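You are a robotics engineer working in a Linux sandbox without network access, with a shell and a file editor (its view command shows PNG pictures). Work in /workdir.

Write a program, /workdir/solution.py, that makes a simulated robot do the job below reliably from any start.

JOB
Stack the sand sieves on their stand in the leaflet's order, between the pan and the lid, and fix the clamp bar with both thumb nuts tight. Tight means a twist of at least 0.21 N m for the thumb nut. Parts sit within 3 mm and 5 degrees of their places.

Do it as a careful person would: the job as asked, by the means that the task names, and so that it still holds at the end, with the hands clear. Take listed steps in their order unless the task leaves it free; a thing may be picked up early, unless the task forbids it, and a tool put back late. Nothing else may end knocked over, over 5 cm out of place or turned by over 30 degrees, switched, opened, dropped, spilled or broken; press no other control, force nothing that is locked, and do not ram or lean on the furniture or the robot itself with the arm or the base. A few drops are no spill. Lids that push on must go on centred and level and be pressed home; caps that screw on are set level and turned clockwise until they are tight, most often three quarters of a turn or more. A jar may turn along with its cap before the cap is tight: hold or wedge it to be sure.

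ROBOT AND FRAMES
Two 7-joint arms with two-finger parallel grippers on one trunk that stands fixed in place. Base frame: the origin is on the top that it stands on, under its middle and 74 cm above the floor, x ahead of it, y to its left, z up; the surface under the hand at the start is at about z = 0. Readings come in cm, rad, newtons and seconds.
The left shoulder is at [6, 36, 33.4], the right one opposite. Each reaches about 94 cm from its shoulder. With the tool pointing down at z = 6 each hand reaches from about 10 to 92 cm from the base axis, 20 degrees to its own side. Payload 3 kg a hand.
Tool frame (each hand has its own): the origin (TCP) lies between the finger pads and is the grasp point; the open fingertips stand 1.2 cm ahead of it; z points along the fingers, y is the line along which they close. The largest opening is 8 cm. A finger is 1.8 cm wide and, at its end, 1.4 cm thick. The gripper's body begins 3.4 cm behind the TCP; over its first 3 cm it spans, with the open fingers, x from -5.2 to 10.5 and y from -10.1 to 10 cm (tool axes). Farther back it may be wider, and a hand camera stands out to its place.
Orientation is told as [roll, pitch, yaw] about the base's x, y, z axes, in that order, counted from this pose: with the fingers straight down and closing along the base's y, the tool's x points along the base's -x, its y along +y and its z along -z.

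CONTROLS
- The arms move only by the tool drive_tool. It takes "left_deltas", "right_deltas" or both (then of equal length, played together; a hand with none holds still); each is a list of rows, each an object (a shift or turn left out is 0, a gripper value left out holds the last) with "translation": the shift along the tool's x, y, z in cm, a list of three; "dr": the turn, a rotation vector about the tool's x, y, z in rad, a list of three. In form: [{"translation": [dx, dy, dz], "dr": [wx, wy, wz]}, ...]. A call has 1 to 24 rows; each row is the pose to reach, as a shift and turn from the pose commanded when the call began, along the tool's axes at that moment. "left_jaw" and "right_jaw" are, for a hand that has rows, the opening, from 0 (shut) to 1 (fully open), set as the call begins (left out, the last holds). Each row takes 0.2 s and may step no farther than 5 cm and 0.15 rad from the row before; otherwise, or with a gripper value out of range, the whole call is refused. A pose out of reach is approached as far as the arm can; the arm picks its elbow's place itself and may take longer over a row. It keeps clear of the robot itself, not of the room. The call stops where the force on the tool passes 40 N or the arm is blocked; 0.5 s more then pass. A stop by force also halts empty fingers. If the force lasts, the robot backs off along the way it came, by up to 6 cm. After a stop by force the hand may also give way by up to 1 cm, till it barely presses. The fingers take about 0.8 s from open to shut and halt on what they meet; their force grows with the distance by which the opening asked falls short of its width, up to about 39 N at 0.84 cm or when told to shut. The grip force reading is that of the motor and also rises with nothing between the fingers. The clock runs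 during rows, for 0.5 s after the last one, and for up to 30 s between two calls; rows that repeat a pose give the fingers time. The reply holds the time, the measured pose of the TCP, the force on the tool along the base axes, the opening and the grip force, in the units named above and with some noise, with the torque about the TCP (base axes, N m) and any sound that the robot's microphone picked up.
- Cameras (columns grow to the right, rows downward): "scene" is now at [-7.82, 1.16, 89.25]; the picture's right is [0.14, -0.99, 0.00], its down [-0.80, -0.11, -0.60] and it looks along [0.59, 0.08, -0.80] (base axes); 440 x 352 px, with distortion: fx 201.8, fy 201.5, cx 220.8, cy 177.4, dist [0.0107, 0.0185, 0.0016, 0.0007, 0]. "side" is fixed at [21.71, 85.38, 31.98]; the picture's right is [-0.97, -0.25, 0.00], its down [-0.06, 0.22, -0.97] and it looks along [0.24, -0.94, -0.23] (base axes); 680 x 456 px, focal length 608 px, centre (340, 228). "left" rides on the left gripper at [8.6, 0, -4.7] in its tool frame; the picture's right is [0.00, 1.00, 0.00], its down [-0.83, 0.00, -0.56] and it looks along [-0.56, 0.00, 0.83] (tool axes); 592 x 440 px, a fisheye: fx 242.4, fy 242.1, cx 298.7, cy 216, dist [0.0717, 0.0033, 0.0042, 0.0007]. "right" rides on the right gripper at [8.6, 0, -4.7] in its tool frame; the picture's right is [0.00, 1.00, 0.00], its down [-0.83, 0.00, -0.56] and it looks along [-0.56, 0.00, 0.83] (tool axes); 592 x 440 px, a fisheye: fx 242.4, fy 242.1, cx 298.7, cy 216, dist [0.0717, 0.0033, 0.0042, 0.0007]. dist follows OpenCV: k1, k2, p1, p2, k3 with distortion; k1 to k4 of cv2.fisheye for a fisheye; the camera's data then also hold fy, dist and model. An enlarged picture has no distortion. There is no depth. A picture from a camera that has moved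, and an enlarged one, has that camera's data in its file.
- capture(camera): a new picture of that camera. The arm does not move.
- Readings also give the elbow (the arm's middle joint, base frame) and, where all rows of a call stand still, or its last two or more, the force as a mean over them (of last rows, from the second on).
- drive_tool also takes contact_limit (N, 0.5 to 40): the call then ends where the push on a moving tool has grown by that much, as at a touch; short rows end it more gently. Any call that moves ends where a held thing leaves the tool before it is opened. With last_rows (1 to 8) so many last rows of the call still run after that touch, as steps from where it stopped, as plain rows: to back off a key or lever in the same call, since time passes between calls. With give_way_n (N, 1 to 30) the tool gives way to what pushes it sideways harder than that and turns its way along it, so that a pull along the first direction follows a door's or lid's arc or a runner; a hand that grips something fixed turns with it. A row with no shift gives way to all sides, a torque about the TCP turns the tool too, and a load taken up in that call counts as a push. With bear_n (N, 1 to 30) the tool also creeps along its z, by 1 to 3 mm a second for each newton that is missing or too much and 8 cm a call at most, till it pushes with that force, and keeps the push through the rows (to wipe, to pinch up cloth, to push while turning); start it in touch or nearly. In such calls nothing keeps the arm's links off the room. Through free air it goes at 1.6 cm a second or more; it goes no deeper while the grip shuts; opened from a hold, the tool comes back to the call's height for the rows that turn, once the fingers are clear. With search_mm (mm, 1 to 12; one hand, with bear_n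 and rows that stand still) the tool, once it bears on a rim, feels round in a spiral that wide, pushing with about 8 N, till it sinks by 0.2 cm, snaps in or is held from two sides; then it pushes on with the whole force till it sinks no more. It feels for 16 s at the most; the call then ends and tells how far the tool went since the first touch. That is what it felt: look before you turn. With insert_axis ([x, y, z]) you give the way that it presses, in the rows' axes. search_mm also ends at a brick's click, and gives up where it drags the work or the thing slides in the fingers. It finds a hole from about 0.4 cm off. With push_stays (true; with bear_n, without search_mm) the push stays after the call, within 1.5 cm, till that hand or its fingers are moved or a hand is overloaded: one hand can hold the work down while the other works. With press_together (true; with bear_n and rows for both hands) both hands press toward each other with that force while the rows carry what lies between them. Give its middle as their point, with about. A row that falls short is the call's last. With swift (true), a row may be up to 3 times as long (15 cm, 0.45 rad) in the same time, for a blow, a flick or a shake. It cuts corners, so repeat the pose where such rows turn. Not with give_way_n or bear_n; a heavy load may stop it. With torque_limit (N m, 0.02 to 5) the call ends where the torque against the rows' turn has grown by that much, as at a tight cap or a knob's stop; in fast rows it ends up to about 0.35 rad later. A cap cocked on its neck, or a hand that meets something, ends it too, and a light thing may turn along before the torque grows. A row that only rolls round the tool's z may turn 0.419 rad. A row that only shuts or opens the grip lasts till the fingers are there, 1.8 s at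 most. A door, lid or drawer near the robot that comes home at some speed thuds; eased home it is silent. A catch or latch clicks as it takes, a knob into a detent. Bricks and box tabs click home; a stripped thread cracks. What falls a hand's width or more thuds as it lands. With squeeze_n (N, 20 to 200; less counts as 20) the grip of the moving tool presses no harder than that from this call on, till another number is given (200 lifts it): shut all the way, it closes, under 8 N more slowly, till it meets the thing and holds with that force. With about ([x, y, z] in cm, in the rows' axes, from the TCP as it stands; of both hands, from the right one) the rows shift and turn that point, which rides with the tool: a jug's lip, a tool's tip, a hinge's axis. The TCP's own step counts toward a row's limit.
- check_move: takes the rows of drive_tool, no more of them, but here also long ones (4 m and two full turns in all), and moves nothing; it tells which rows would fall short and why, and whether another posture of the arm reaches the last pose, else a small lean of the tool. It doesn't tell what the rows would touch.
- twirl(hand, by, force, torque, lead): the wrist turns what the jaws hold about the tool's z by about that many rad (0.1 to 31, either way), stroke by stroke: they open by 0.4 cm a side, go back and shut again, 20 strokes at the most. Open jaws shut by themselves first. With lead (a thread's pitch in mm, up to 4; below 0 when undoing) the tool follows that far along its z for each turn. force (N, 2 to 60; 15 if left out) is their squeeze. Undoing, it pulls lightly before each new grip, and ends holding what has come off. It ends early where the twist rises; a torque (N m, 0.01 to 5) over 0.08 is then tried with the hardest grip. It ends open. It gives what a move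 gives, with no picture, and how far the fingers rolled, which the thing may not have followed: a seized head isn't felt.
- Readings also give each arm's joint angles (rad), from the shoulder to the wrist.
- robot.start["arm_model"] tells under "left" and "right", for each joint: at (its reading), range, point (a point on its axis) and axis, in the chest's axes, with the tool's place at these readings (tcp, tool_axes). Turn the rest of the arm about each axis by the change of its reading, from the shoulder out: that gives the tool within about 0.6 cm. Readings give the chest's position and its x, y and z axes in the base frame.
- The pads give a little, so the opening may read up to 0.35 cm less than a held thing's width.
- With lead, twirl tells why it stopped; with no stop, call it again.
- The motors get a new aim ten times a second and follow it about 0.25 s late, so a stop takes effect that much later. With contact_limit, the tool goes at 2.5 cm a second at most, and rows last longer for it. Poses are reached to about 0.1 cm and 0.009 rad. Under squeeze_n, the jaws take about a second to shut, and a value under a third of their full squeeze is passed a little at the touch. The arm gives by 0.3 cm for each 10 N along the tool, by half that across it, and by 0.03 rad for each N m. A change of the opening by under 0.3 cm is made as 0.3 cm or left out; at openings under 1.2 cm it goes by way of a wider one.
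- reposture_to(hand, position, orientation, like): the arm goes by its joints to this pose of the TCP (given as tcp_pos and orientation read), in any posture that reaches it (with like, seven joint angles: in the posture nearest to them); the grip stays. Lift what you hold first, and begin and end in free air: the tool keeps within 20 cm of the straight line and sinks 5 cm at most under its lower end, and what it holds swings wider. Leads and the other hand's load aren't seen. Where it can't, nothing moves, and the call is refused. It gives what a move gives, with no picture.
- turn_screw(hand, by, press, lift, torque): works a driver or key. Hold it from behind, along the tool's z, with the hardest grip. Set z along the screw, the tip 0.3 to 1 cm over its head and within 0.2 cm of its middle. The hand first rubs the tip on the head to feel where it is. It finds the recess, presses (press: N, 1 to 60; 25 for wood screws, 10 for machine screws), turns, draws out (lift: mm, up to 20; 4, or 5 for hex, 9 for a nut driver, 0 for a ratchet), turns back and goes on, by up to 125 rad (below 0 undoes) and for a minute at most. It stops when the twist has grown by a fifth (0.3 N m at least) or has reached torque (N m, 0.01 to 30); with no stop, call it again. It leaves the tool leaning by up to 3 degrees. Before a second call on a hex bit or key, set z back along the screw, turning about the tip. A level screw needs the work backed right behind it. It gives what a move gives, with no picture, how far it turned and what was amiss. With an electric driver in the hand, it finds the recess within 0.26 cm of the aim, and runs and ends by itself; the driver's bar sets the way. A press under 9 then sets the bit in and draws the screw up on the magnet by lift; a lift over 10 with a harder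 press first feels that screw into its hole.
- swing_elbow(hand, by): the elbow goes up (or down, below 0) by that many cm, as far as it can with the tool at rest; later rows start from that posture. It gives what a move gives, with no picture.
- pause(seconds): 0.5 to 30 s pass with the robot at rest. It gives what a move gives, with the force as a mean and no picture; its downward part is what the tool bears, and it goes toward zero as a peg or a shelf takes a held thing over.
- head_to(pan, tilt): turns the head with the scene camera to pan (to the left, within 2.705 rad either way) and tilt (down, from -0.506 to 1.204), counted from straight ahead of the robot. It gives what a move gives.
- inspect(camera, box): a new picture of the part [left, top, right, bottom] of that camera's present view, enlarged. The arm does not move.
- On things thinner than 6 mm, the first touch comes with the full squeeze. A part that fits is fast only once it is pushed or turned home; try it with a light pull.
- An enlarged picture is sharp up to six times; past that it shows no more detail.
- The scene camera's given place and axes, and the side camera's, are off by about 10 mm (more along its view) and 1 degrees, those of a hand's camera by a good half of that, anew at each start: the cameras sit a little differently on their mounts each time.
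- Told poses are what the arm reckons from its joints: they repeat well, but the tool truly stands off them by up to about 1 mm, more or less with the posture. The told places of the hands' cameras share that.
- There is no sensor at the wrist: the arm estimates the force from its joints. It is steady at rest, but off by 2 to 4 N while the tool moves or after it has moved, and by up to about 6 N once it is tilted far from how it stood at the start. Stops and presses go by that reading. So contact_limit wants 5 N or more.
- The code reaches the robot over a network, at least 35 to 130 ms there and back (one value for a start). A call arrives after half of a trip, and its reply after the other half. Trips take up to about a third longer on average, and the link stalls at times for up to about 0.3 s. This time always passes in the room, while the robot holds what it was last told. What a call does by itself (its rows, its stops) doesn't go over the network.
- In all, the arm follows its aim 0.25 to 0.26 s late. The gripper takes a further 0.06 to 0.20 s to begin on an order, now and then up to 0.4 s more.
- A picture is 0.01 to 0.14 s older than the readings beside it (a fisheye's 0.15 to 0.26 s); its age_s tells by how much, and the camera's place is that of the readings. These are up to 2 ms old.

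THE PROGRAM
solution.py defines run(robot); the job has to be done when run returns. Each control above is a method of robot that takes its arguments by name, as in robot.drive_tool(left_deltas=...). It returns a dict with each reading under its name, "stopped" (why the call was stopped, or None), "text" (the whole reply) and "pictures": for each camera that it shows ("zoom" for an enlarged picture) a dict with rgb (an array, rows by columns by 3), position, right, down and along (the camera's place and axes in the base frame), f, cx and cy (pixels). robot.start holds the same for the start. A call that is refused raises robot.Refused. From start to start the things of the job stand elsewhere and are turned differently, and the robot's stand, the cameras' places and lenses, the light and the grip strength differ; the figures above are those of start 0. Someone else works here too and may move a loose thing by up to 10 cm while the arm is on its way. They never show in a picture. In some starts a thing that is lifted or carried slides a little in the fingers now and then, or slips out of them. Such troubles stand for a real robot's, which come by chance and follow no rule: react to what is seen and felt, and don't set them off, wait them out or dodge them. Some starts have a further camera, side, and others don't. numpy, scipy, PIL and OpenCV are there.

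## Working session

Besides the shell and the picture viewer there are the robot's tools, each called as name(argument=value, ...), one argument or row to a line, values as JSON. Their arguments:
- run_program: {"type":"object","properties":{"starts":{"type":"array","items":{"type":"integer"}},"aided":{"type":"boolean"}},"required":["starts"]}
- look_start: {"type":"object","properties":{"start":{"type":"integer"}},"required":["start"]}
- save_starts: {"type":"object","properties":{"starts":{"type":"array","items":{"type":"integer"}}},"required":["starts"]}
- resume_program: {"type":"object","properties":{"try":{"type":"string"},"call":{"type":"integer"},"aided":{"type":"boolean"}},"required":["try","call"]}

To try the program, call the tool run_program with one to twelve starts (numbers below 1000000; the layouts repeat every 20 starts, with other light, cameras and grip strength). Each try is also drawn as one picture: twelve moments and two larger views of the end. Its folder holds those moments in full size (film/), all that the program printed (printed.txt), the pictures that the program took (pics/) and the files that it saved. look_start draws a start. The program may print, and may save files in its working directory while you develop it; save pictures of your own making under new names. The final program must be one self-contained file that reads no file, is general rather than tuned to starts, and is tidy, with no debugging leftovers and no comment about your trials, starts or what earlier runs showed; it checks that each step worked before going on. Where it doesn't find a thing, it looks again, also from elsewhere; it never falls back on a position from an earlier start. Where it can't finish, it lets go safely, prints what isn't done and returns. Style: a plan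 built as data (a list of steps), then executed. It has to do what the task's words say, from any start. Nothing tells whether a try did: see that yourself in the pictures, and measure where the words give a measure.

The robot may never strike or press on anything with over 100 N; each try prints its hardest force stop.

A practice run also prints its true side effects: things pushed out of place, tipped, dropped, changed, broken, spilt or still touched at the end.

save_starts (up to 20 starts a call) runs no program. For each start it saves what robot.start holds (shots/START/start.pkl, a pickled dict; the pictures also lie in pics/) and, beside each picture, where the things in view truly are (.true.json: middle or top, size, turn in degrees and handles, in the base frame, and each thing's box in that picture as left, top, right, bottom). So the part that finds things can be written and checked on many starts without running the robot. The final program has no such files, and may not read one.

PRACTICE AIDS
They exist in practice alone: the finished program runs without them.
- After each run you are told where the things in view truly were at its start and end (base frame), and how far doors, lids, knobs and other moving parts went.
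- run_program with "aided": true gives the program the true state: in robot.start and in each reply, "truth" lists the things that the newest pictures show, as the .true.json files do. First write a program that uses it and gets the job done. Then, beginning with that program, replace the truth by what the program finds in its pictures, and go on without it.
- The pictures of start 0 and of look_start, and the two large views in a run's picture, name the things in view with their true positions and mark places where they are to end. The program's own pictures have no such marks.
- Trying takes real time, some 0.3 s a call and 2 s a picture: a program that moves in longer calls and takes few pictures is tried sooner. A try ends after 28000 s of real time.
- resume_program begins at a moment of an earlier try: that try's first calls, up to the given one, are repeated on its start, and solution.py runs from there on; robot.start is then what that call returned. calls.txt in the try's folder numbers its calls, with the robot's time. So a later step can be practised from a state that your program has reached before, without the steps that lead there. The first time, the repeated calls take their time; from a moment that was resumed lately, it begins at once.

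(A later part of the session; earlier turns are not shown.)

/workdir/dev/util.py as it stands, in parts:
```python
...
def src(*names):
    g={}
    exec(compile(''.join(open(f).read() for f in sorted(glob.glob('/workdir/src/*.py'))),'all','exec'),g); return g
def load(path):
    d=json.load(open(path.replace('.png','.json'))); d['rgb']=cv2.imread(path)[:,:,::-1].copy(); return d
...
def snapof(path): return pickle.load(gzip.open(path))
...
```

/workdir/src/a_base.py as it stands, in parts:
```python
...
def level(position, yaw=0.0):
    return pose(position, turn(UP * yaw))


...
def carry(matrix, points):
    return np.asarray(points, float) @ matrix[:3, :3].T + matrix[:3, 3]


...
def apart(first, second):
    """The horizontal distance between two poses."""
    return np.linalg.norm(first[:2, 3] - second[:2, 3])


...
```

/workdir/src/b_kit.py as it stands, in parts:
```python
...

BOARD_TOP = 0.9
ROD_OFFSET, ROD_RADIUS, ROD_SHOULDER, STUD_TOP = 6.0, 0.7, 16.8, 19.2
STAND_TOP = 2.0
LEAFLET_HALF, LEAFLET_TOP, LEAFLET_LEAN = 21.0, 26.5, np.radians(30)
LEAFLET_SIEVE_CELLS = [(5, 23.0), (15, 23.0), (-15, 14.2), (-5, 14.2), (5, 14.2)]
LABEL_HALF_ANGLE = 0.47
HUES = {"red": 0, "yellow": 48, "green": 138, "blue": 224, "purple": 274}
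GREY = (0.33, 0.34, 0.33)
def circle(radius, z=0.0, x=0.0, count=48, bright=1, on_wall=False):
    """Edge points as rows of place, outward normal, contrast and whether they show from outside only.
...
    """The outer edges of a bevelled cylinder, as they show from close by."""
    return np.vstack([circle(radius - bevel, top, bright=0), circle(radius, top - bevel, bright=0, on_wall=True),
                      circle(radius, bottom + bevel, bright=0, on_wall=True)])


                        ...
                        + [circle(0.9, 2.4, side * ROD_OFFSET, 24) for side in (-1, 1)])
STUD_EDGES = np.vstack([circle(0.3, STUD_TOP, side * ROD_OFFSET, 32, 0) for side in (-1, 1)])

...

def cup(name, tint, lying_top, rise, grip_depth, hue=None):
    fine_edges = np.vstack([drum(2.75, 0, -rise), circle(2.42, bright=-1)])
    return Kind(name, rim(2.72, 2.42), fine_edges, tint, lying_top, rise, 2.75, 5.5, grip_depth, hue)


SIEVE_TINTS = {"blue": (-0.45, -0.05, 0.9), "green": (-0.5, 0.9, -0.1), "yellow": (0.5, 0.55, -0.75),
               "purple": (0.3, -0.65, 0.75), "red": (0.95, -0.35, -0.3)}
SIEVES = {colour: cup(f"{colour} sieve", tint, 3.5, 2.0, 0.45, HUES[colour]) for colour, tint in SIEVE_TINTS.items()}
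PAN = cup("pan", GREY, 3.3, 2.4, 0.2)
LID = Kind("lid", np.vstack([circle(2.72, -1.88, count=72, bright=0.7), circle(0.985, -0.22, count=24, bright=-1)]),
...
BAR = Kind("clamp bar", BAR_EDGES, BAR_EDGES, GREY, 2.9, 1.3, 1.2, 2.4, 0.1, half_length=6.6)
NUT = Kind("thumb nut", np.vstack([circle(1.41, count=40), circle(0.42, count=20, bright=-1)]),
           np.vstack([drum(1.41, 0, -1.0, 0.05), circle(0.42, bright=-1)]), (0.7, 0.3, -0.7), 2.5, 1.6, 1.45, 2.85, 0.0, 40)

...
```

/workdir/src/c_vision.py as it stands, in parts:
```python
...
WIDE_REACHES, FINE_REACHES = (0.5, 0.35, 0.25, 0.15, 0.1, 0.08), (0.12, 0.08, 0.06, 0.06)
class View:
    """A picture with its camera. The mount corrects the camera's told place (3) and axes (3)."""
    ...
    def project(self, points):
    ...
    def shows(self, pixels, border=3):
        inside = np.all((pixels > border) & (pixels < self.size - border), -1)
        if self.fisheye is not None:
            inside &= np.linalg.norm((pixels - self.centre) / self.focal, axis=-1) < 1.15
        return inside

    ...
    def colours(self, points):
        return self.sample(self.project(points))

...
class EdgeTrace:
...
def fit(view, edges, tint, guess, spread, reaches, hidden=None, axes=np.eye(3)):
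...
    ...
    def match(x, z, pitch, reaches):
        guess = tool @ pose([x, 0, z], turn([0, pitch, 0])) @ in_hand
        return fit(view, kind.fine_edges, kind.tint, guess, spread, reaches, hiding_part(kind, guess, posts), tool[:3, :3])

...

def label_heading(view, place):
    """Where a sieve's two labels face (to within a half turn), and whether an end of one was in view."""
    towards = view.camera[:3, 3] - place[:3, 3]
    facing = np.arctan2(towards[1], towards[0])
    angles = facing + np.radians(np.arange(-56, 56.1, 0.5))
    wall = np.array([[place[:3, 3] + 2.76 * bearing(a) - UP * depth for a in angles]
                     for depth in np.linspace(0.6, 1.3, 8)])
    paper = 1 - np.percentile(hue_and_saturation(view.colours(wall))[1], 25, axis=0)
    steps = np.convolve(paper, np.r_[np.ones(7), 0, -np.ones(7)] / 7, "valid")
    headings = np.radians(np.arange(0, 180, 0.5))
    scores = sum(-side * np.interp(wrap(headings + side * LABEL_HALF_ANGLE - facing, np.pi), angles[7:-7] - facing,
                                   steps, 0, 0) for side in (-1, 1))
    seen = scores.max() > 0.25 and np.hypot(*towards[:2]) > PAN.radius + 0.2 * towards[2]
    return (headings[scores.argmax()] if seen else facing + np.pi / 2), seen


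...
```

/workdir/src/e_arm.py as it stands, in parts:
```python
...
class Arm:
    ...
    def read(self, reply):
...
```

```bash
cd /workdir && nproc && free -g | head -2 && cp -r src dev/src_old && python3 - <<'E'
p='src/b_kit.py'; s=open(p).read()
s=s.replace("STUD_EDGES = np.vstack([circle(0.3, STUD_TOP, side * ROD_OFFSET, 32, 0) for side in (-1, 1)])","STUD_EDGES = circle(0.3, count=32, bright=0)")
s=s.replace('''def cup(name, tint, lying_top, rise, grip_depth, hue=None):
    fine_edges = np.vstack([drum(2.75, 0, -rise), circle(2.42, bright=-1)])''','''def cup(name, tint, lying_top, wall, rise, grip_depth, hue=None):
    fine_edges = np.vstack([drum(2.75, 0, -wall), circle(2.42, bright=-1)])''')
s=s.replace("tint, 3.5, 2.0, 0.45, HUES[colour]) for colour, tint in SIEVE_TINTS.items()}","tint, 3.5, 2.0, 2.0, 0.45, HUES[colour])\n          for colour, tint in SIEVE_TINTS.items()}").replace('GREY, 3.3, 2.4, 0.2)','GREY, 3.3, 2.4, 2.45, 0.2)')
s=s.replace("circle(1.41, count=40), circle(0.42, count=20","circle(1.44, count=40), circle(0.43, count=20").replace("drum(1.41, 0, -1.0, 0.05), circle(0.42, bright=-1)","drum(1.44, 0, -1.03, 0.05), circle(0.43, bright=-1)")
s=s.replace("BOARD_TOP = 0.9\n","").replace("STAND_TOP = 2.0\n","STAND_TOP = 2.0\nTHREAD_PITCH = 0.125\n")
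open(p,'w').write(s)

p='src/c_vision.py'; s=open(p).read()
s=s.replace('''def label_heading(''','''def find_stud(view, guess):
    """The middle of a stud's top near the guess and at its height, or None."""
    steps = np.arange(-3, 4) * 0.15
    fits = [fit(view, STUD_EDGES, GREY, level(guess + [x, y, 0]), np.array([0.3, 0.3, 0, 0, 0, 0]), FINE_REACHES)
            for x, y in product(steps, steps)]
    place = max(fits, key=lambda match: match[1] * circle_contrast(view, match[0]))[0]
    return place[:3, 3]


def label_heading(''')
open(p,'w').write(s)
E
cat > dev/t_stud.py <<'E'
sys=__import__('sys'); sys.path.insert(0,'dev')
from util import *
G=src(); globals().update(G)
S=snapof('runs/021_start0/snap_bar.pkl.gz'); m=S['arms'][1][0]; stand=S['room'][1]
for f in ['021_start0/pics/%d_zoom'%n for n in (355,356,360,361,375,320)]+['021_start0/pics/354_right','022_start0/pics/395_zoom']:
    v=View(load(f'runs/{f}.png'),m)
    for side in (-1,1):
        g=carry(stand,[6*side,0,19.2])
        if not v.shows(v.project(g),20): continue
        t=time.time(); steps=np.arange(-5,6)*0.15
        fits=[fit(v,STUD_EDGES,GREY,level(g+[x,y,0]),np.array([.3,.3,0,0,0,0]),FINE_REACHES) for x,y in product(steps,steps)]
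        out=[]
        for p,a in sorted(fits,key=lambda m:-m[1]):
            if all(apart(p,q)>0.06 for q,_ in out): out.append((p,a))
        def flat(p):
            c=v.colours(carry(p,np.vstack([circle(r,count=16)[:,:3] for r in(0.08,0.16,0.23)]))).mean(1); return c.std(),c.mean()
        print(f[-9:],side,'%.1fs'%(time.time()-t),' | '.join('%s a%.2f s%.1f m%.0f'%((p[:2,3]-g[:2]),a,*flat(p)) for p,a in out[:4]))
E
python3 dev/t_stud.py
```

```text
2
               total        used        free      shared  buff/cache   available
Mem:               3           0           3           0           0           3
/355_zoom -1 0.6s [ 0.02 -0.2 ] a1.00 s0.7 m214 | [ 0.12 -0.69] a0.56 s22.4 m92 | [ 0.1  -0.77] a0.53 s12.0 m85 | [ 0.27 -0.69] a0.53 s19.9 m93
/356_zoom 1 0.6s [ 0.06 -0.05] a1.00 s3.3 m137 | [ 0.04 -0.12] a0.62 s4.7 m136 | [ 0.1  -0.01] a0.59 s3.6 m137 | [ 0.6  -0.24] a0.56 s12.5 m86
/360_zoom -1 0.6s [-0.1  -0.12] a1.00 s1.0 m149 | [-0.7  -0.79] a0.75 s33.6 m81 | [-0.39 -0.56] a0.69 s11.9 m77 | [-0.35 -0.62] a0.62 s12.5 m78
/361_zoom 1 0.6s [-0.08 -0.02] a1.00 s0.6 m116 | [-0.59 -0.18] a0.56 s17.4 m88 | [-0.26  0.06] a0.53 s13.3 m108 | [-0.12  0.04] a0.53 s5.2 m115
/375_zoom -1 0.6s [-0.09 -0.15] a1.00 s1.9 m186 | [0.11 0.42] a0.72 s10.0 m120 | [-0.46  0.59] a0.66 s6.9 m131 | [-0.07  0.38] a0.62 s8.7 m124
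/375_zoom 1 0.6s [-0.05 -0.03] a1.00 s0.5 m79 | [-0.04  0.03] a0.69 s3.0 m79 | [-0.11  0.02] a0.62 s3.7 m81 | [ 0.04 -0.01] a0.56 s8.9 m82
/320_zoom 1 0.6s [-0.07  0.02] a1.00 s1.5 m76 | [-0.79 -0.13] a0.75 s10.8 m99 | [-0.19 -0.69] a0.73 s4.9 m57 | [-0.63 -0.16] a0.66 s10.6 m102
354_right -1 0.7s [ 0.02 -0.22] a1.00 s8.4 m183 | [ 0.07 -0.76] a0.97 s15.9 m88 | [0.2  0.66] a0.84 s7.2 m114 | [-0.11 -0.76] a0.69 s28.6 m113
354_right 1 0.7s [ 0.05 -0.05] a0.94 s3.3 m134 | [0.1  0.01] a0.62 s5.9 m132 | [-0.06 -0.75] a0.53 s2.1 m113 | [-0.26 -0.54] a0.53 s3.3 m116
/395_zoom -1 0.5s [-0.09 -0.18] a1.00 s0.9 m145 | [-0.26 -0.73] a0.62 s10.4 m75 | [-0.16 -0.74] a0.59 s13.7 m79 | [-0.12 -0.56] a0.53 s23.0 m99
/395_zoom 1 0.6s [-0.06 -0.08] a1.00 s1.9 m190 | [-0.12 -0.09] a0.50 s7.5 m188 | [-0.18 -0.25] a0.47 s39.1 m163 | [-0.16 -0.65] a0.47 s6.8 m96
```

```bash
cd /workdir && wc -l src/*.py dev/*.py && cat src/a_base.py src/b_kit.py
```

```text
   88 src/a_base.py
   94 src/b_kit.py
  315 src/c_vision.py
  180 src/d_motion.py
  137 src/e_arm.py
  356 src/f_job.py
   41 dev/ba0.py
   69 dev/ba1.py
   24 dev/base.py
   24 dev/geo1.py
   42 dev/kin.py
   44 dev/logger.py
   11 dev/mont.py
   17 dev/t_cal.py
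   25 dev/t_det.py
   26 dev/t_geo.py
   23 dev/t_held.py
   14 dev/t_ik.py
   21 dev/t_lab.py
   18 dev/t_lid.py
   17 dev/t_nut.py
   45 dev/t_plan.py
   20 dev/t_reach.py
   17 dev/t_stud.py
   14 dev/tab.py
   33 dev/util.py
   53 dev/vis0.py
   10 dev/x1.py
   15 dev/x2.py
    3 dev/x2s.py
   12 dev/x3.py
   20 dev/x4.py
 1828 total
"""Stacks the sand sieves in the leaflet's order and clamps them with the bar and both thumb nuts.

Lengths are in cm, angles in rad and forces in N. Poses are 4 x 4 matrices in the base frame.
A part's own frame has its origin in the middle of its top, with z up.
"""
from contextlib import suppress
from dataclasses import dataclass, replace
from itertools import product

import cv2
import numpy as np
from scipy.spatial.transform import Rotation

# ---------------------------------------------------------------- poses

UP = np.array([0.0, 0.0, 1.0])
FINGERS_DOWN = np.diag([-1.0, 1.0, -1.0])


class Trouble(Exception):
    """A step did not work out; the text tells what was seen or felt."""


class NoRoute(Trouble):
    """An arm can't get to a posture."""


def unit(vector):
    return np.asarray(vector, float) / np.linalg.norm(vector)


def wrap(angle, period=2 * np.pi):
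    return (angle + period / 2) % period - period / 2


def turn(rotation_vector):
    return cv2.Rodrigues(np.asarray(rotation_vector, float))[0]


def turn_between(first, second):
    """The rotation vector from one pose to another, in the first one's axes."""
    return Rotation.from_matrix(first[:3, :3].T @ second[:3, :3]).as_rotvec()


def pose(position=(0, 0, 0), axes=np.eye(3)):
    matrix = np.eye(4)
    matrix[:3, :3], matrix[:3, 3] = axes, position
    return matrix


def level(position, yaw=0.0):
    return pose(position, turn(UP * yaw))


def downward(position, heading):
    """The tool pointing down, with its camera standing out towards the heading."""
    return pose(position, turn(UP * (heading + np.pi)) @ FINGERS_DOWN)


def shifted(matrix, shift):
    return pose(matrix[:3, 3] + shift, matrix[:3, :3])


def at_height(matrix, z):
    return shifted(matrix, UP * (z - matrix[2, 3]))


def carry(matrix, points):
    return np.asarray(points, float) @ matrix[:3, :3].T + matrix[:3, 3]


def yaw_of(matrix):
    return np.arctan2(matrix[1, 0], matrix[0, 0])


def tilt_of(matrix):
    return np.arccos(min(1.0, abs(matrix[2, 2])))


def apart(first, second):
    """The horizontal distance between two poses."""
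    return np.linalg.norm(first[:2, 3] - second[:2, 3])


def bearing(angle):
    return np.array([np.cos(angle), np.sin(angle), 0.0])


# ---------------------------------------------------------------- the kit

ROD_OFFSET, ROD_RADIUS, ROD_SHOULDER, STUD_TOP = 6.0, 0.7, 16.8, 19.2
STAND_TOP = 2.0
THREAD_PITCH = 0.125
LEAFLET_HALF, LEAFLET_TOP, LEAFLET_LEAN = 21.0, 26.5, np.radians(30)
LEAFLET_SIEVE_CELLS = [(5, 23.0), (15, 23.0), (-15, 14.2), (-5, 14.2), (5, 14.2)]
LABEL_HALF_ANGLE = 0.47
HUES = {"red": 0, "yellow": 48, "green": 138, "blue": 224, "purple": 274}
GREY = (0.33, 0.34, 0.33)


def circle(radius, z=0.0, x=0.0, count=48, bright=1, on_wall=False):
    """Edge points as rows of place, outward normal, contrast and whether they show from outside only.

    The contrast is 1 where it is brighter within and -1 where it is darker; it lies between where that varies.
    """
    outward = np.array([bearing(a) for a in np.arange(count) * 2 * np.pi / count])
    return np.c_[outward * radius + [x, 0, z], outward, np.tile([bright, on_wall], (count, 1))]


def oblong(half_x, y_low, y_high, z=0.0, bright=1):
    long_sides = [[x, y, z, 0, side, 0, bright, 0] for x in np.linspace(-half_x, half_x, 26)[1:-1]
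                  for y, side in ((y_low, -1), (y_high, 1))]
    ends = [[side * half_x, y, z, side, 0, 0, bright, 0] for y in np.linspace(y_low, y_high, 8)[1:-1]
            for side in (-1, 1)]
    return np.array(long_sides + ends, float)


def drum(radius, top, bottom, bevel=0.06):
    """The outer edges of a bevelled cylinder, as they show from close by."""
    return np.vstack([circle(radius - bevel, top, bright=0), circle(radius, top - bevel, bright=0, on_wall=True),
                      circle(radius, bottom + bevel, bright=0, on_wall=True)])


def rim(outer, inner, z=0.0):
    return np.vstack([circle(outer, z), circle(inner, z, bright=-1)])


RING = rim(3.2, 2.8, 2.68)
STAND_EDGES = np.vstack([RING, oblong(4.5, -4.6, -3.4, STAND_TOP)]
                        + [circle(0.9, 2.4, side * ROD_OFFSET, 24) for side in (-1, 1)])
STUD_EDGES = circle(0.3, count=32, bright=0)


@dataclass(eq=False)
class Kind:
    name: str
    edges: np.ndarray           # by which it is found
    fine_edges: np.ndarray      # by which it is measured
    tint: tuple                 # weights of red, green and blue under which the edges stand out
    lying_top: float            # the height of its top as it lies on a board
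    rise: float                 # what it adds to the stack's height
    radius: float
    grip_width: float
    grip_depth: float           # of the TCP under the part's top
    hue: float = None
    half_length: float = 0.0    # of the middle line of a long part

    def spheres(self):
        return [(x, 0, 0.3, max(self.radius, 1.5)) for x in {-self.half_length, 0, self.half_length}]


def cup(name, tint, lying_top, wall, rise, grip_depth, hue=None):
    fine_edges = np.vstack([drum(2.75, 0, -wall), circle(2.42, bright=-1)])
    return Kind(name, rim(2.72, 2.42), fine_edges, tint, lying_top, rise, 2.75, 5.5, grip_depth, hue)


SIEVE_TINTS = {"blue": (-0.45, -0.05, 0.9), "green": (-0.5, 0.9, -0.1), "yellow": (0.5, 0.55, -0.75),
               "purple": (0.3, -0.65, 0.75), "red": (0.95, -0.35, -0.3)}
SIEVES = {colour: cup(f"{colour} sieve", tint, 3.5, 2.0, 2.0, 0.45, HUES[colour])
          for colour, tint in SIEVE_TINTS.items()}
PAN = cup("pan", GREY, 3.3, 2.4, 2.45, 0.2)
LID = Kind("lid", np.vstack([circle(2.72, -1.88, count=72, bright=0.7), circle(0.985, -0.22, count=24, bright=-1)]),
           np.vstack([drum(2.75, -1.8, -2.2), circle(0.9, -0.03, bright=-1)]), GREY, 3.7, 2.2, 2.75, 2.0, 0.2)
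BAR_EDGES = np.vstack([oblong(7.58, -1.18, 1.18, bright=0)]
                      + [circle(0.48, 0, side * ROD_OFFSET, 28, -1) for side in (-1, 1)])
BAR = Kind("clamp bar", BAR_EDGES, BAR_EDGES, GREY, 2.9, 1.3, 1.2, 2.4, 0.1, half_length=6.6)
NUT = Kind("thumb nut", np.vstack([circle(1.44, count=40), circle(0.43, count=20, bright=-1)]),
           np.vstack([drum(1.44, 0, -1.03, 0.05), circle(0.43, bright=-1)]), (0.7, 0.3, -0.7), 2.5, 1.6, 1.45, 2.85, 0.0, 40)


@dataclass(eq=False)
class Part:
    kind: Kind
    pose: np.ndarray
    label_seen: bool = False    # then the pose's y axis passes through a sieve's labels
    in_hand: np.ndarray = None  # its pose in the tool's frame while it is held

    def outline(self):
        """Points along its middle line; the part lies within its radius of them."""
        return carry(self.pose, [[x, 0, 0] for x in np.linspace(-1, 1, 9) * self.kind.half_length])
```

```bash
cd /workdir && cat src/c_vision.py
```

```text
# ---------------------------------------------------------------- seeing

WIDE_REACHES, FINE_REACHES = (0.5, 0.35, 0.25, 0.15, 0.1, 0.08), (0.12, 0.08, 0.06, 0.06)


class View:
    """A picture with its camera. The mount corrects the camera's told place (3) and axes (3)."""

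    def __init__(self, picture, mount=np.zeros(6)):
        left, _, right = np.linalg.svd(np.array([picture["right"], picture["down"], picture["along"]]).T)
        self.told = pose(picture["position"], left @ right)
        self.focal = np.array([picture["f"], picture.get("fy", picture["f"])])
        self.centre = np.array([picture["cx"], picture["cy"]])
        self.fisheye = picture["dist"] if picture.get("model") == "fisheye" else None
        self.image = cv2.GaussianBlur(picture["rgb"].astype(np.float32), (0, 0), 0.7)
        self.size = np.array(self.image.shape[1::-1])
        self.camera = None
        self.remount(mount)

    def remount(self, mount):
        self.camera = self.told @ pose(mount[:3], turn(mount[3:]))
        return self

    def project(self, points):
        ray = (points - self.camera[:3, 3]) @ self.camera[:3, :3]
        if self.fisheye is None:
            return ray[..., :2] / np.maximum(ray[..., 2:], 0.1) * self.focal + self.centre
        side = np.hypot(ray[..., 0], ray[..., 1]) + 1e-9
        angle = np.arctan2(side, ray[..., 2])
        bent = angle * np.polyval([*self.fisheye[::-1], 1], angle ** 2)
        return ray[..., :2] * (bent / side)[..., None] * self.focal + self.centre

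    def shows(self, pixels, border=3):
        inside = np.all((pixels > border) & (pixels < self.size - border), -1)
        if self.fisheye is not None:
            inside &= np.linalg.norm((pixels - self.centre) / self.focal, axis=-1) < 1.15
        return inside

    def sample(self, pixels):
        pixels = np.atleast_2d(np.clip(pixels, -9, 9999) - 0.5).astype(np.float32)
        grid = pixels if pixels.ndim == 3 else pixels[None]
        colours = cv2.remap(self.image, grid, None, cv2.INTER_LINEAR, borderMode=cv2.BORDER_REPLICATE)
        return colours.reshape(*pixels.shape[:-1], 3)

    def colours(self, points):
        return self.sample(self.project(points))

    def from_above(self, middle, half, z, cell):
        """The level plane at z as a picture (x down the rows, y along them), and what of it is in view."""
        steps = np.arange(-round(half / cell), round(half / cell) + 1) * cell
        x, y = np.meshgrid(middle[0] + steps, middle[1] + steps, indexing="ij")
        pixels = self.project(np.dstack([x, y, np.full_like(x, z)]))
        return self.sample(pixels), self.shows(pixels), np.dstack([x, y])


def hue_and_saturation(colours):
    hsv = cv2.cvtColor(np.float32(colours).reshape(1, -1, 3) / 255, cv2.COLOR_RGB2HSV)
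    return hsv[0, :, 0].reshape(np.shape(colours)[:-1]), hsv[0, :, 1].reshape(np.shape(colours)[:-1])


def hiding(posts):
    """A test for which points a view can't see for upright cylinders, each given as (x, y, radius, bottom, top)."""
    def hidden(view, points):
        sight = view.camera[:3, 3] - points
        behind = np.zeros(len(points), bool)
        for x, y, radius, bottom, top in posts:
            nearest = np.sum(([x, y] - points[:, :2]) * sight[:, :2], 1) / np.sum(sight[:, :2] ** 2, 1)
            low, high = (np.clip((z - points[:, 2]) / sight[:, 2], 0, 1) for z in (bottom, top))
            passing = points[:, :2] + np.clip(nearest, low, high)[:, None] * sight[:, :2]
            behind |= (np.linalg.norm(passing - [x, y], axis=1) < radius) & (high > 0)
        return behind

    return hidden


class EdgeTrace:
    """The edges that a picture shows within reach of where a model expects them."""

    def __init__(self, view, edges, place, tint, reach, hidden=None):
        points, normals = carry(place, edges[:, :3]), edges[:, 3:6] @ place[:3, :3].T
        pixels = view.project(points)
        along = view.project(points + 0.01 * np.cross(place[:3, 2], normals)) - pixels
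        across = np.c_[along[:, 1], -along[:, 0]] / (np.linalg.norm(along, axis=1)[:, None] + 1e-12)
        across *= np.sign(np.sum((view.project(points + 0.01 * normals) - pixels) * across, 1))[:, None]
        self.scale = np.median(np.linalg.norm(along, axis=1)) / 0.01
        span = int(np.clip(reach * self.scale, 2, 60))
        offsets = np.arange(-span - 1.5, span + 1.6, 0.5)
        colours = view.sample(pixels[:, None] + offsets[None, :, None] * across[:, None])
        profile, change, offsets = colours @ np.float32(tint), colours[:, :-2] - colours[:, 2:], offsets[1:-1]
        drop = np.where(np.abs(edges[:, [6]]) < 1, np.abs(change).max(2), change @ np.float32(tint) * edges[:, [6]])
        peaks = (drop[:, 1:-1] >= drop[:, :-2]) & (drop[:, 1:-1] > drop[:, 2:])
        best = np.argmax(peaks * drop[:, 1:-1] * np.exp(-(offsets[1:-1] / span) ** 2), 1) + 1
        before, peak, after = (drop[np.arange(len(best)), best + k] for k in (-1, 0, 1))
        between = np.clip(0.5 * (before - after) / np.minimum(before - 2 * peak + after, -1e-6), -1, 1)
        facing = np.sum(normals * (view.camera[:3, 3] - points), 1) > 0
        self.expected = view.shows(pixels, span) & (facing | (edges[:, 7] == 0))
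        if hidden is not None:
            self.expected &= ~hidden(view, points)
        self.found = self.expected & (peak > 0.8 + 0.015 * np.abs(profile).mean(1)) & peaks.any(1)
        self.view, self.points, self.across = view, edges[self.found, :3], across[self.found]
        self.pixels = (pixels + (offsets[best] + between / 2)[:, None] * across)[self.found]

    def misses(self, place):
        """How far the model's edges lie off the picture's, in pixels."""
        return np.sum((self.view.project(carry(place, self.points)) - self.pixels) * self.across, 1)

    def agreement(self, place):
        close = np.abs(self.misses(place)) < max(0.7, 0.035 * self.scale)
        return close.sum() / max(self.expected.sum(), 0.3 * len(self.expected))


def settle(misses, values, spread, tolerance):
    """Robust least squares, drawn to zero values with the given spreads."""
    for _ in range(4):
        now = misses(values)
        slopes = np.array([(misses(values + 1e-5 * e) - now) / 1e-5 for e in np.eye(len(values))]).T
        weights = 1 / (tolerance ** 2 + now ** 2)
        normal = slopes.T @ (slopes * weights[:, None]) + np.diag(spread ** -2.0)
        values = values - np.linalg.solve(normal, slopes.T @ (weights * now) + values / spread ** 2)
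    return values


def nudged(place, change):
    return pose(place[:3, 3] + change[:3], turn(change[3:]) @ place[:3, :3])


def fit(view, edges, tint, guess, spread, reaches, hidden=None, axes=np.eye(3)):
    """The pose at which the edges match the view, and the share of them that does.

    spread tells how far the pose may differ from the guess, along and about the axes.
    """
    def moved(change):
        return nudged(guess, np.r_[axes @ change[:3], axes @ change[3:]])

    spread, change = np.maximum(spread, 1e-5), np.zeros(6)
    for reach in reaches:
        trace = EdgeTrace(view, edges, moved(change), tint, reach, hidden)
        change = settle(lambda c: trace.misses(moved(c)), change, spread, max(0.5, 0.2 * reach * trace.scale))
    return moved(change), trace.agreement(moved(change))


def spot(view, edges, tint, middle, half, z, yaws=(0.0,), count=1, cell=0.1):
    """The best matches of a level model with its origin at z, in a square: (score, pose), best first."""
    edges = edges[edges[:, 6] != 0]
    margin = int(np.linalg.norm(edges[:, :2], axis=1).max() / cell) + 2
    scores = 0
    for height in np.unique(edges[:, 2]):
        colours, shown, places = view.from_above(middle, half + margin * cell, z + height, cell)
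        shade = cv2.GaussianBlur(colours @ np.float32(tint), (0, 0), 0.8)
        slopes = np.array(np.gradient(shade))
        slopes *= shown / (np.hypot(*slopes) + 0.7 + 0.025 * colours.mean(2))
        layer = []
        for yaw in yaws:
            rows, turned = edges[edges[:, 2] == height], turn(UP * yaw)[:2, :2].T
            kernel = np.zeros((2 * margin + 1, 2 * margin + 1, 2), np.float32)
            cells = np.round(rows[:, :2] @ turned / cell).astype(int) + margin
            np.add.at(kernel, tuple(cells.T), -rows[:, [6]] * rows[:, 3:5] @ turned)
            layer.append(sum(cv2.filter2D(np.float32(slopes[k]), -1, kernel[..., k]) for k in (0, 1)))
        scores = scores + np.array(layer)[:, margin:-margin, margin:-margin] / len(edges)
    best, places = scores.max(0), places[margin:-margin, margin:-margin]
    matches = []
    for _ in range(count):
        i, j = np.unravel_index(best.argmax(), best.shape)
        matches.append((best[i, j], level([*places[i, j], z], yaws[scores[:, i, j].argmax()])))
        best[np.linalg.norm(places - places[i, j], axis=2) < 2.0] = -1
    return matches


def looks_like(view, kind, place):
    """Whether the colours at a pose are those of this kind of part."""
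    def median(radius, z=0.0):
        return np.median(view.colours(carry(place, circle(radius, z)[:, :3])), 0)

    if kind is BAR:
        face = np.median(view.colours(carry(place, oblong(5, -0.6, 0.6)[:, :3])), 0)
        return np.ptp(face) < 12 + 0.15 * face.max() and face.max() < 170
    if kind is LID:
        disc = median(2.3, -1.85)
        return hue_and_saturation(disc)[1] < 0.25 and median(0.5, -0.3).mean() < 0.65 * disc.mean()
    if kind is PAN:
        edge = median(2.57)
        return hue_and_saturation(edge)[1] < 0.22 and median(0.5).mean() > 0.4 * edge.mean()
    hue, saturation = hue_and_saturation(median(0.95 if kind is NUT else 2.57, -0.3))
    return saturation > 0.3 and abs(wrap(hue - kind.hue, 360)) < 24


def candidates(view, kind, middle, half, z, count):
    """Poses in a square where a part of this kind may lie, the likeliest first."""
    yaws = np.radians(np.arange(0, 180, 2)) if kind is BAR else (0.0,)
    matches = spot(view, kind.edges, kind.tint, middle, half, z, yaws, count, 0.1 if half < 8 else 0.15)
    return [place for score, place in matches if score > 0.12]


def hiding_part(kind, place, posts):
    knob = [(*place[:2, 3], 0.85, place[2, 3] - 2, place[2, 3] - 0.5)] if kind is LID else []
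    return hiding([*posts, *knob])


def find_part(view, kind, guess, half, posts=()):
    """The pose of a part that lies within so many cm of the guess, or None."""
    spread = np.array([0.5, 0.5, 0.5, 0.04, 0.04, 0.05 if kind is BAR else 0])
    guesses = [guess]
    for place in candidates(view, kind, guess[:2, 3], half, guess[2, 3], 3):
        yaw = wrap(yaw_of(place) - yaw_of(guess), np.pi) if kind is BAR else 0
        guesses.append(level(place[:3, 3], yaw_of(guess) + yaw))
    fits = [fit(view, kind.edges, kind.tint, place, spread, WIDE_REACHES, hiding_part(kind, place, posts))
            for place in guesses]
    fits = [(place, agreement) for place, agreement in fits if agreement > 0.5 and looks_like(view, kind, place)]
    if not fits:
        return None
    place = max(fits, key=lambda match: match[1])[0]
    finer, agreement = fit(view, kind.fine_edges, kind.tint, place, spread, FINE_REACHES, hiding_part(kind, place, posts))
    return finer if agreement > 0.7 else place


def find_held(view, kind, tool, in_hand, posts):
    """The pose of a part between the pads, where it may have slid or swivelled, or None."""
    spread = np.array([0.5, 0.1, 0.5, 0.003, 0.1, 0.01 if kind is BAR else 0])

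    def match(x, z, pitch, reaches):
        guess = tool @ pose([x, 0, z], turn([0, pitch, 0])) @ in_hand
        return fit(view, kind.fine_edges, kind.tint, guess, spread, reaches, hiding_part(kind, guess, posts), tool[:3, :3])

    place, agreement = match(0, 0, 0, FINE_REACHES)
    if agreement < 0.7:
        slides = product((-0.6, -0.3, 0, 0.3, 0.6), (0, 0.3, 0.6, 0.9), (-0.15, 0, 0.15))
        place, agreement = max((match(*slide, (0.25, *FINE_REACHES)) for slide in slides), key=lambda m: m[1])
    return place if agreement > 0.6 else None


def rod_posts(stand):
    return [(*carry(stand, [side * ROD_OFFSET, 0, 0])[:2], ROD_RADIUS + 0.08, 0, STUD_TOP) for side in (-1, 1)]


def fit_stand(view, guess, posts, rise, reaches):
    return fit(view, STAND_EDGES, GREY, guess, np.array([0.5, 0.5, rise, 0, 0, 0.05]), reaches,
               hiding([*posts, *rod_posts(guess)]))


def find_stand(view, middle, half, stack_top=0.0):
    """The stand's pose (x along its rods) and the share of its edges that match."""
    best = (None, 0.0)
    for _, ring in spot(view, RING[:48] if stack_top else RING, GREY, middle, half, 0.0, count=4, cell=0.12):
        scores, yaws = [], np.radians(np.arange(0, 360, 2))
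        for yaw in yaws:
            sides = [view.colours(carry(level(ring[:3, 3], yaw), STAND_EDGES[:, :3] + k * STAND_EDGES[:, 3:6] * STAND_EDGES[:, [6]]))
                     for k in (-0.15, 0.15)]
            scores.append(np.tanh(np.log((sides[0].sum(1) + 9) / (sides[1].sum(1) + 9))).mean())
        guess = level(ring[:3, 3], yaws[np.argmax(scores)])
        stack = [(*ring[:2, 3], 2.8, 0, stack_top)] if stack_top else []
        best = max(best, fit_stand(view, guess, stack, 0.5, (0.35, 0.25, 0.15, 0.1)), key=lambda m: m[1])
    return best


def find_stud(view, guess):
    """The middle of a stud's top near the guess and at its height, or None."""
    steps = np.arange(-3, 4) * 0.15
    fits = [fit(view, STUD_EDGES, GREY, level(guess + [x, y, 0]), np.array([0.3, 0.3, 0, 0, 0, 0]), FINE_REACHES)
            for x, y in product(steps, steps)]
    place = max(fits, key=lambda match: match[1] * circle_contrast(view, match[0]))[0]
    return place[:3, 3]


def label_heading(view, place):
    """Where a sieve's two labels face (to within a half turn), and whether an end of one was in view."""
    towards = view.camera[:3, 3] - place[:3, 3]
    facing = np.arctan2(towards[1], towards[0])
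    angles = facing + np.radians(np.arange(-56, 56.1, 0.5))
    wall = np.array([[place[:3, 3] + 2.76 * bearing(a) - UP * depth for a in angles]
                     for depth in np.linspace(0.6, 1.3, 8)])
    paper = 1 - np.percentile(hue_and_saturation(view.colours(wall))[1], 25, axis=0)
    steps = np.convolve(paper, np.r_[np.ones(7), 0, -np.ones(7)] / 7, "valid")
    headings = np.radians(np.arange(0, 180, 0.5))
    scores = sum(-side * np.interp(wrap(headings + side * LABEL_HALF_ANGLE - facing, np.pi), angles[7:-7] - facing,
                                   steps, 0, 0) for side in (-1, 1))
    seen = scores.max() > 0.25 and np.hypot(*towards[:2]) > PAN.radius + 0.2 * towards[2]
    return (headings[scores.argmax()] if seen else facing + np.pi / 2), seen


def find_leaflet(view):
    """The middle of the leaflet's lower edge, with x pointing behind it, and how well it matched."""
    cell, reach = 0.25, 100
    colours, shown, places = view.from_above((50, 0), 55, 0.2, cell)
    saturation = hue_and_saturation(colours)[1]
    paper = np.float32((saturation < 0.25) & (colours.mean(2) > 0.55 * np.median(colours.mean(2)[shown])) & shown)
    paper[places[..., 0] < 35] = 0
    x, y = (np.mgrid[-reach:reach + 1, -reach:reach + 1] * cell)
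    best = (None, -1.0)
    for yaw in np.radians(np.arange(-30, 30.1, 1)):
        behind, aside = x * np.cos(yaw) + y * np.sin(yaw), np.abs(y * np.cos(yaw) - x * np.sin(yaw))
        strip = (behind > 0) & (behind < 0.8)
        sheet, ends = strip & (aside < LEAFLET_HALF), strip & (np.abs(aside - LEAFLET_HALF - 1.5) < 1.5)
        table = (behind < 0) & (behind > -0.8) & (aside < LEAFLET_HALF)
        scores = cv2.filter2D(paper, -1, np.float32(1.0 * sheet - ends - table) / sheet.sum())
        if scores.max() > best[1]:
            best = (level([*places[np.unravel_index(scores.argmax(), scores.shape)], 0], yaw), scores.max())
    return best


def on_leaflet(leaflet, to_right, upward):
    return carry(leaflet, np.stack([upward * np.sin(LEAFLET_LEAN), -to_right, upward * np.cos(LEAFLET_LEAN)], -1))


def read_leaflet(view, leaflet):
    """The sieves' colours in the order of the leaflet's steps, or None where they can't be made out."""
    order, patch = [], np.mgrid[-2:2.01:0.1, -1.6:1.61:0.1]
    for to_right, upward in LEAFLET_SIEVE_CELLS:
        hue, saturation = hue_and_saturation(view.colours(on_leaflet(leaflet, to_right + patch[0], upward + patch[1])))
        shares = {name: np.mean((np.abs(wrap(hue - HUES[name], 360)) < 24) & (saturation > 0.45)) for name in HUES}
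        order.append(max(shares, key=shares.get))
        if shares[order[-1]] < 0.25:
            return None
    return order if len(set(order)) == len(SIEVES) else None
```

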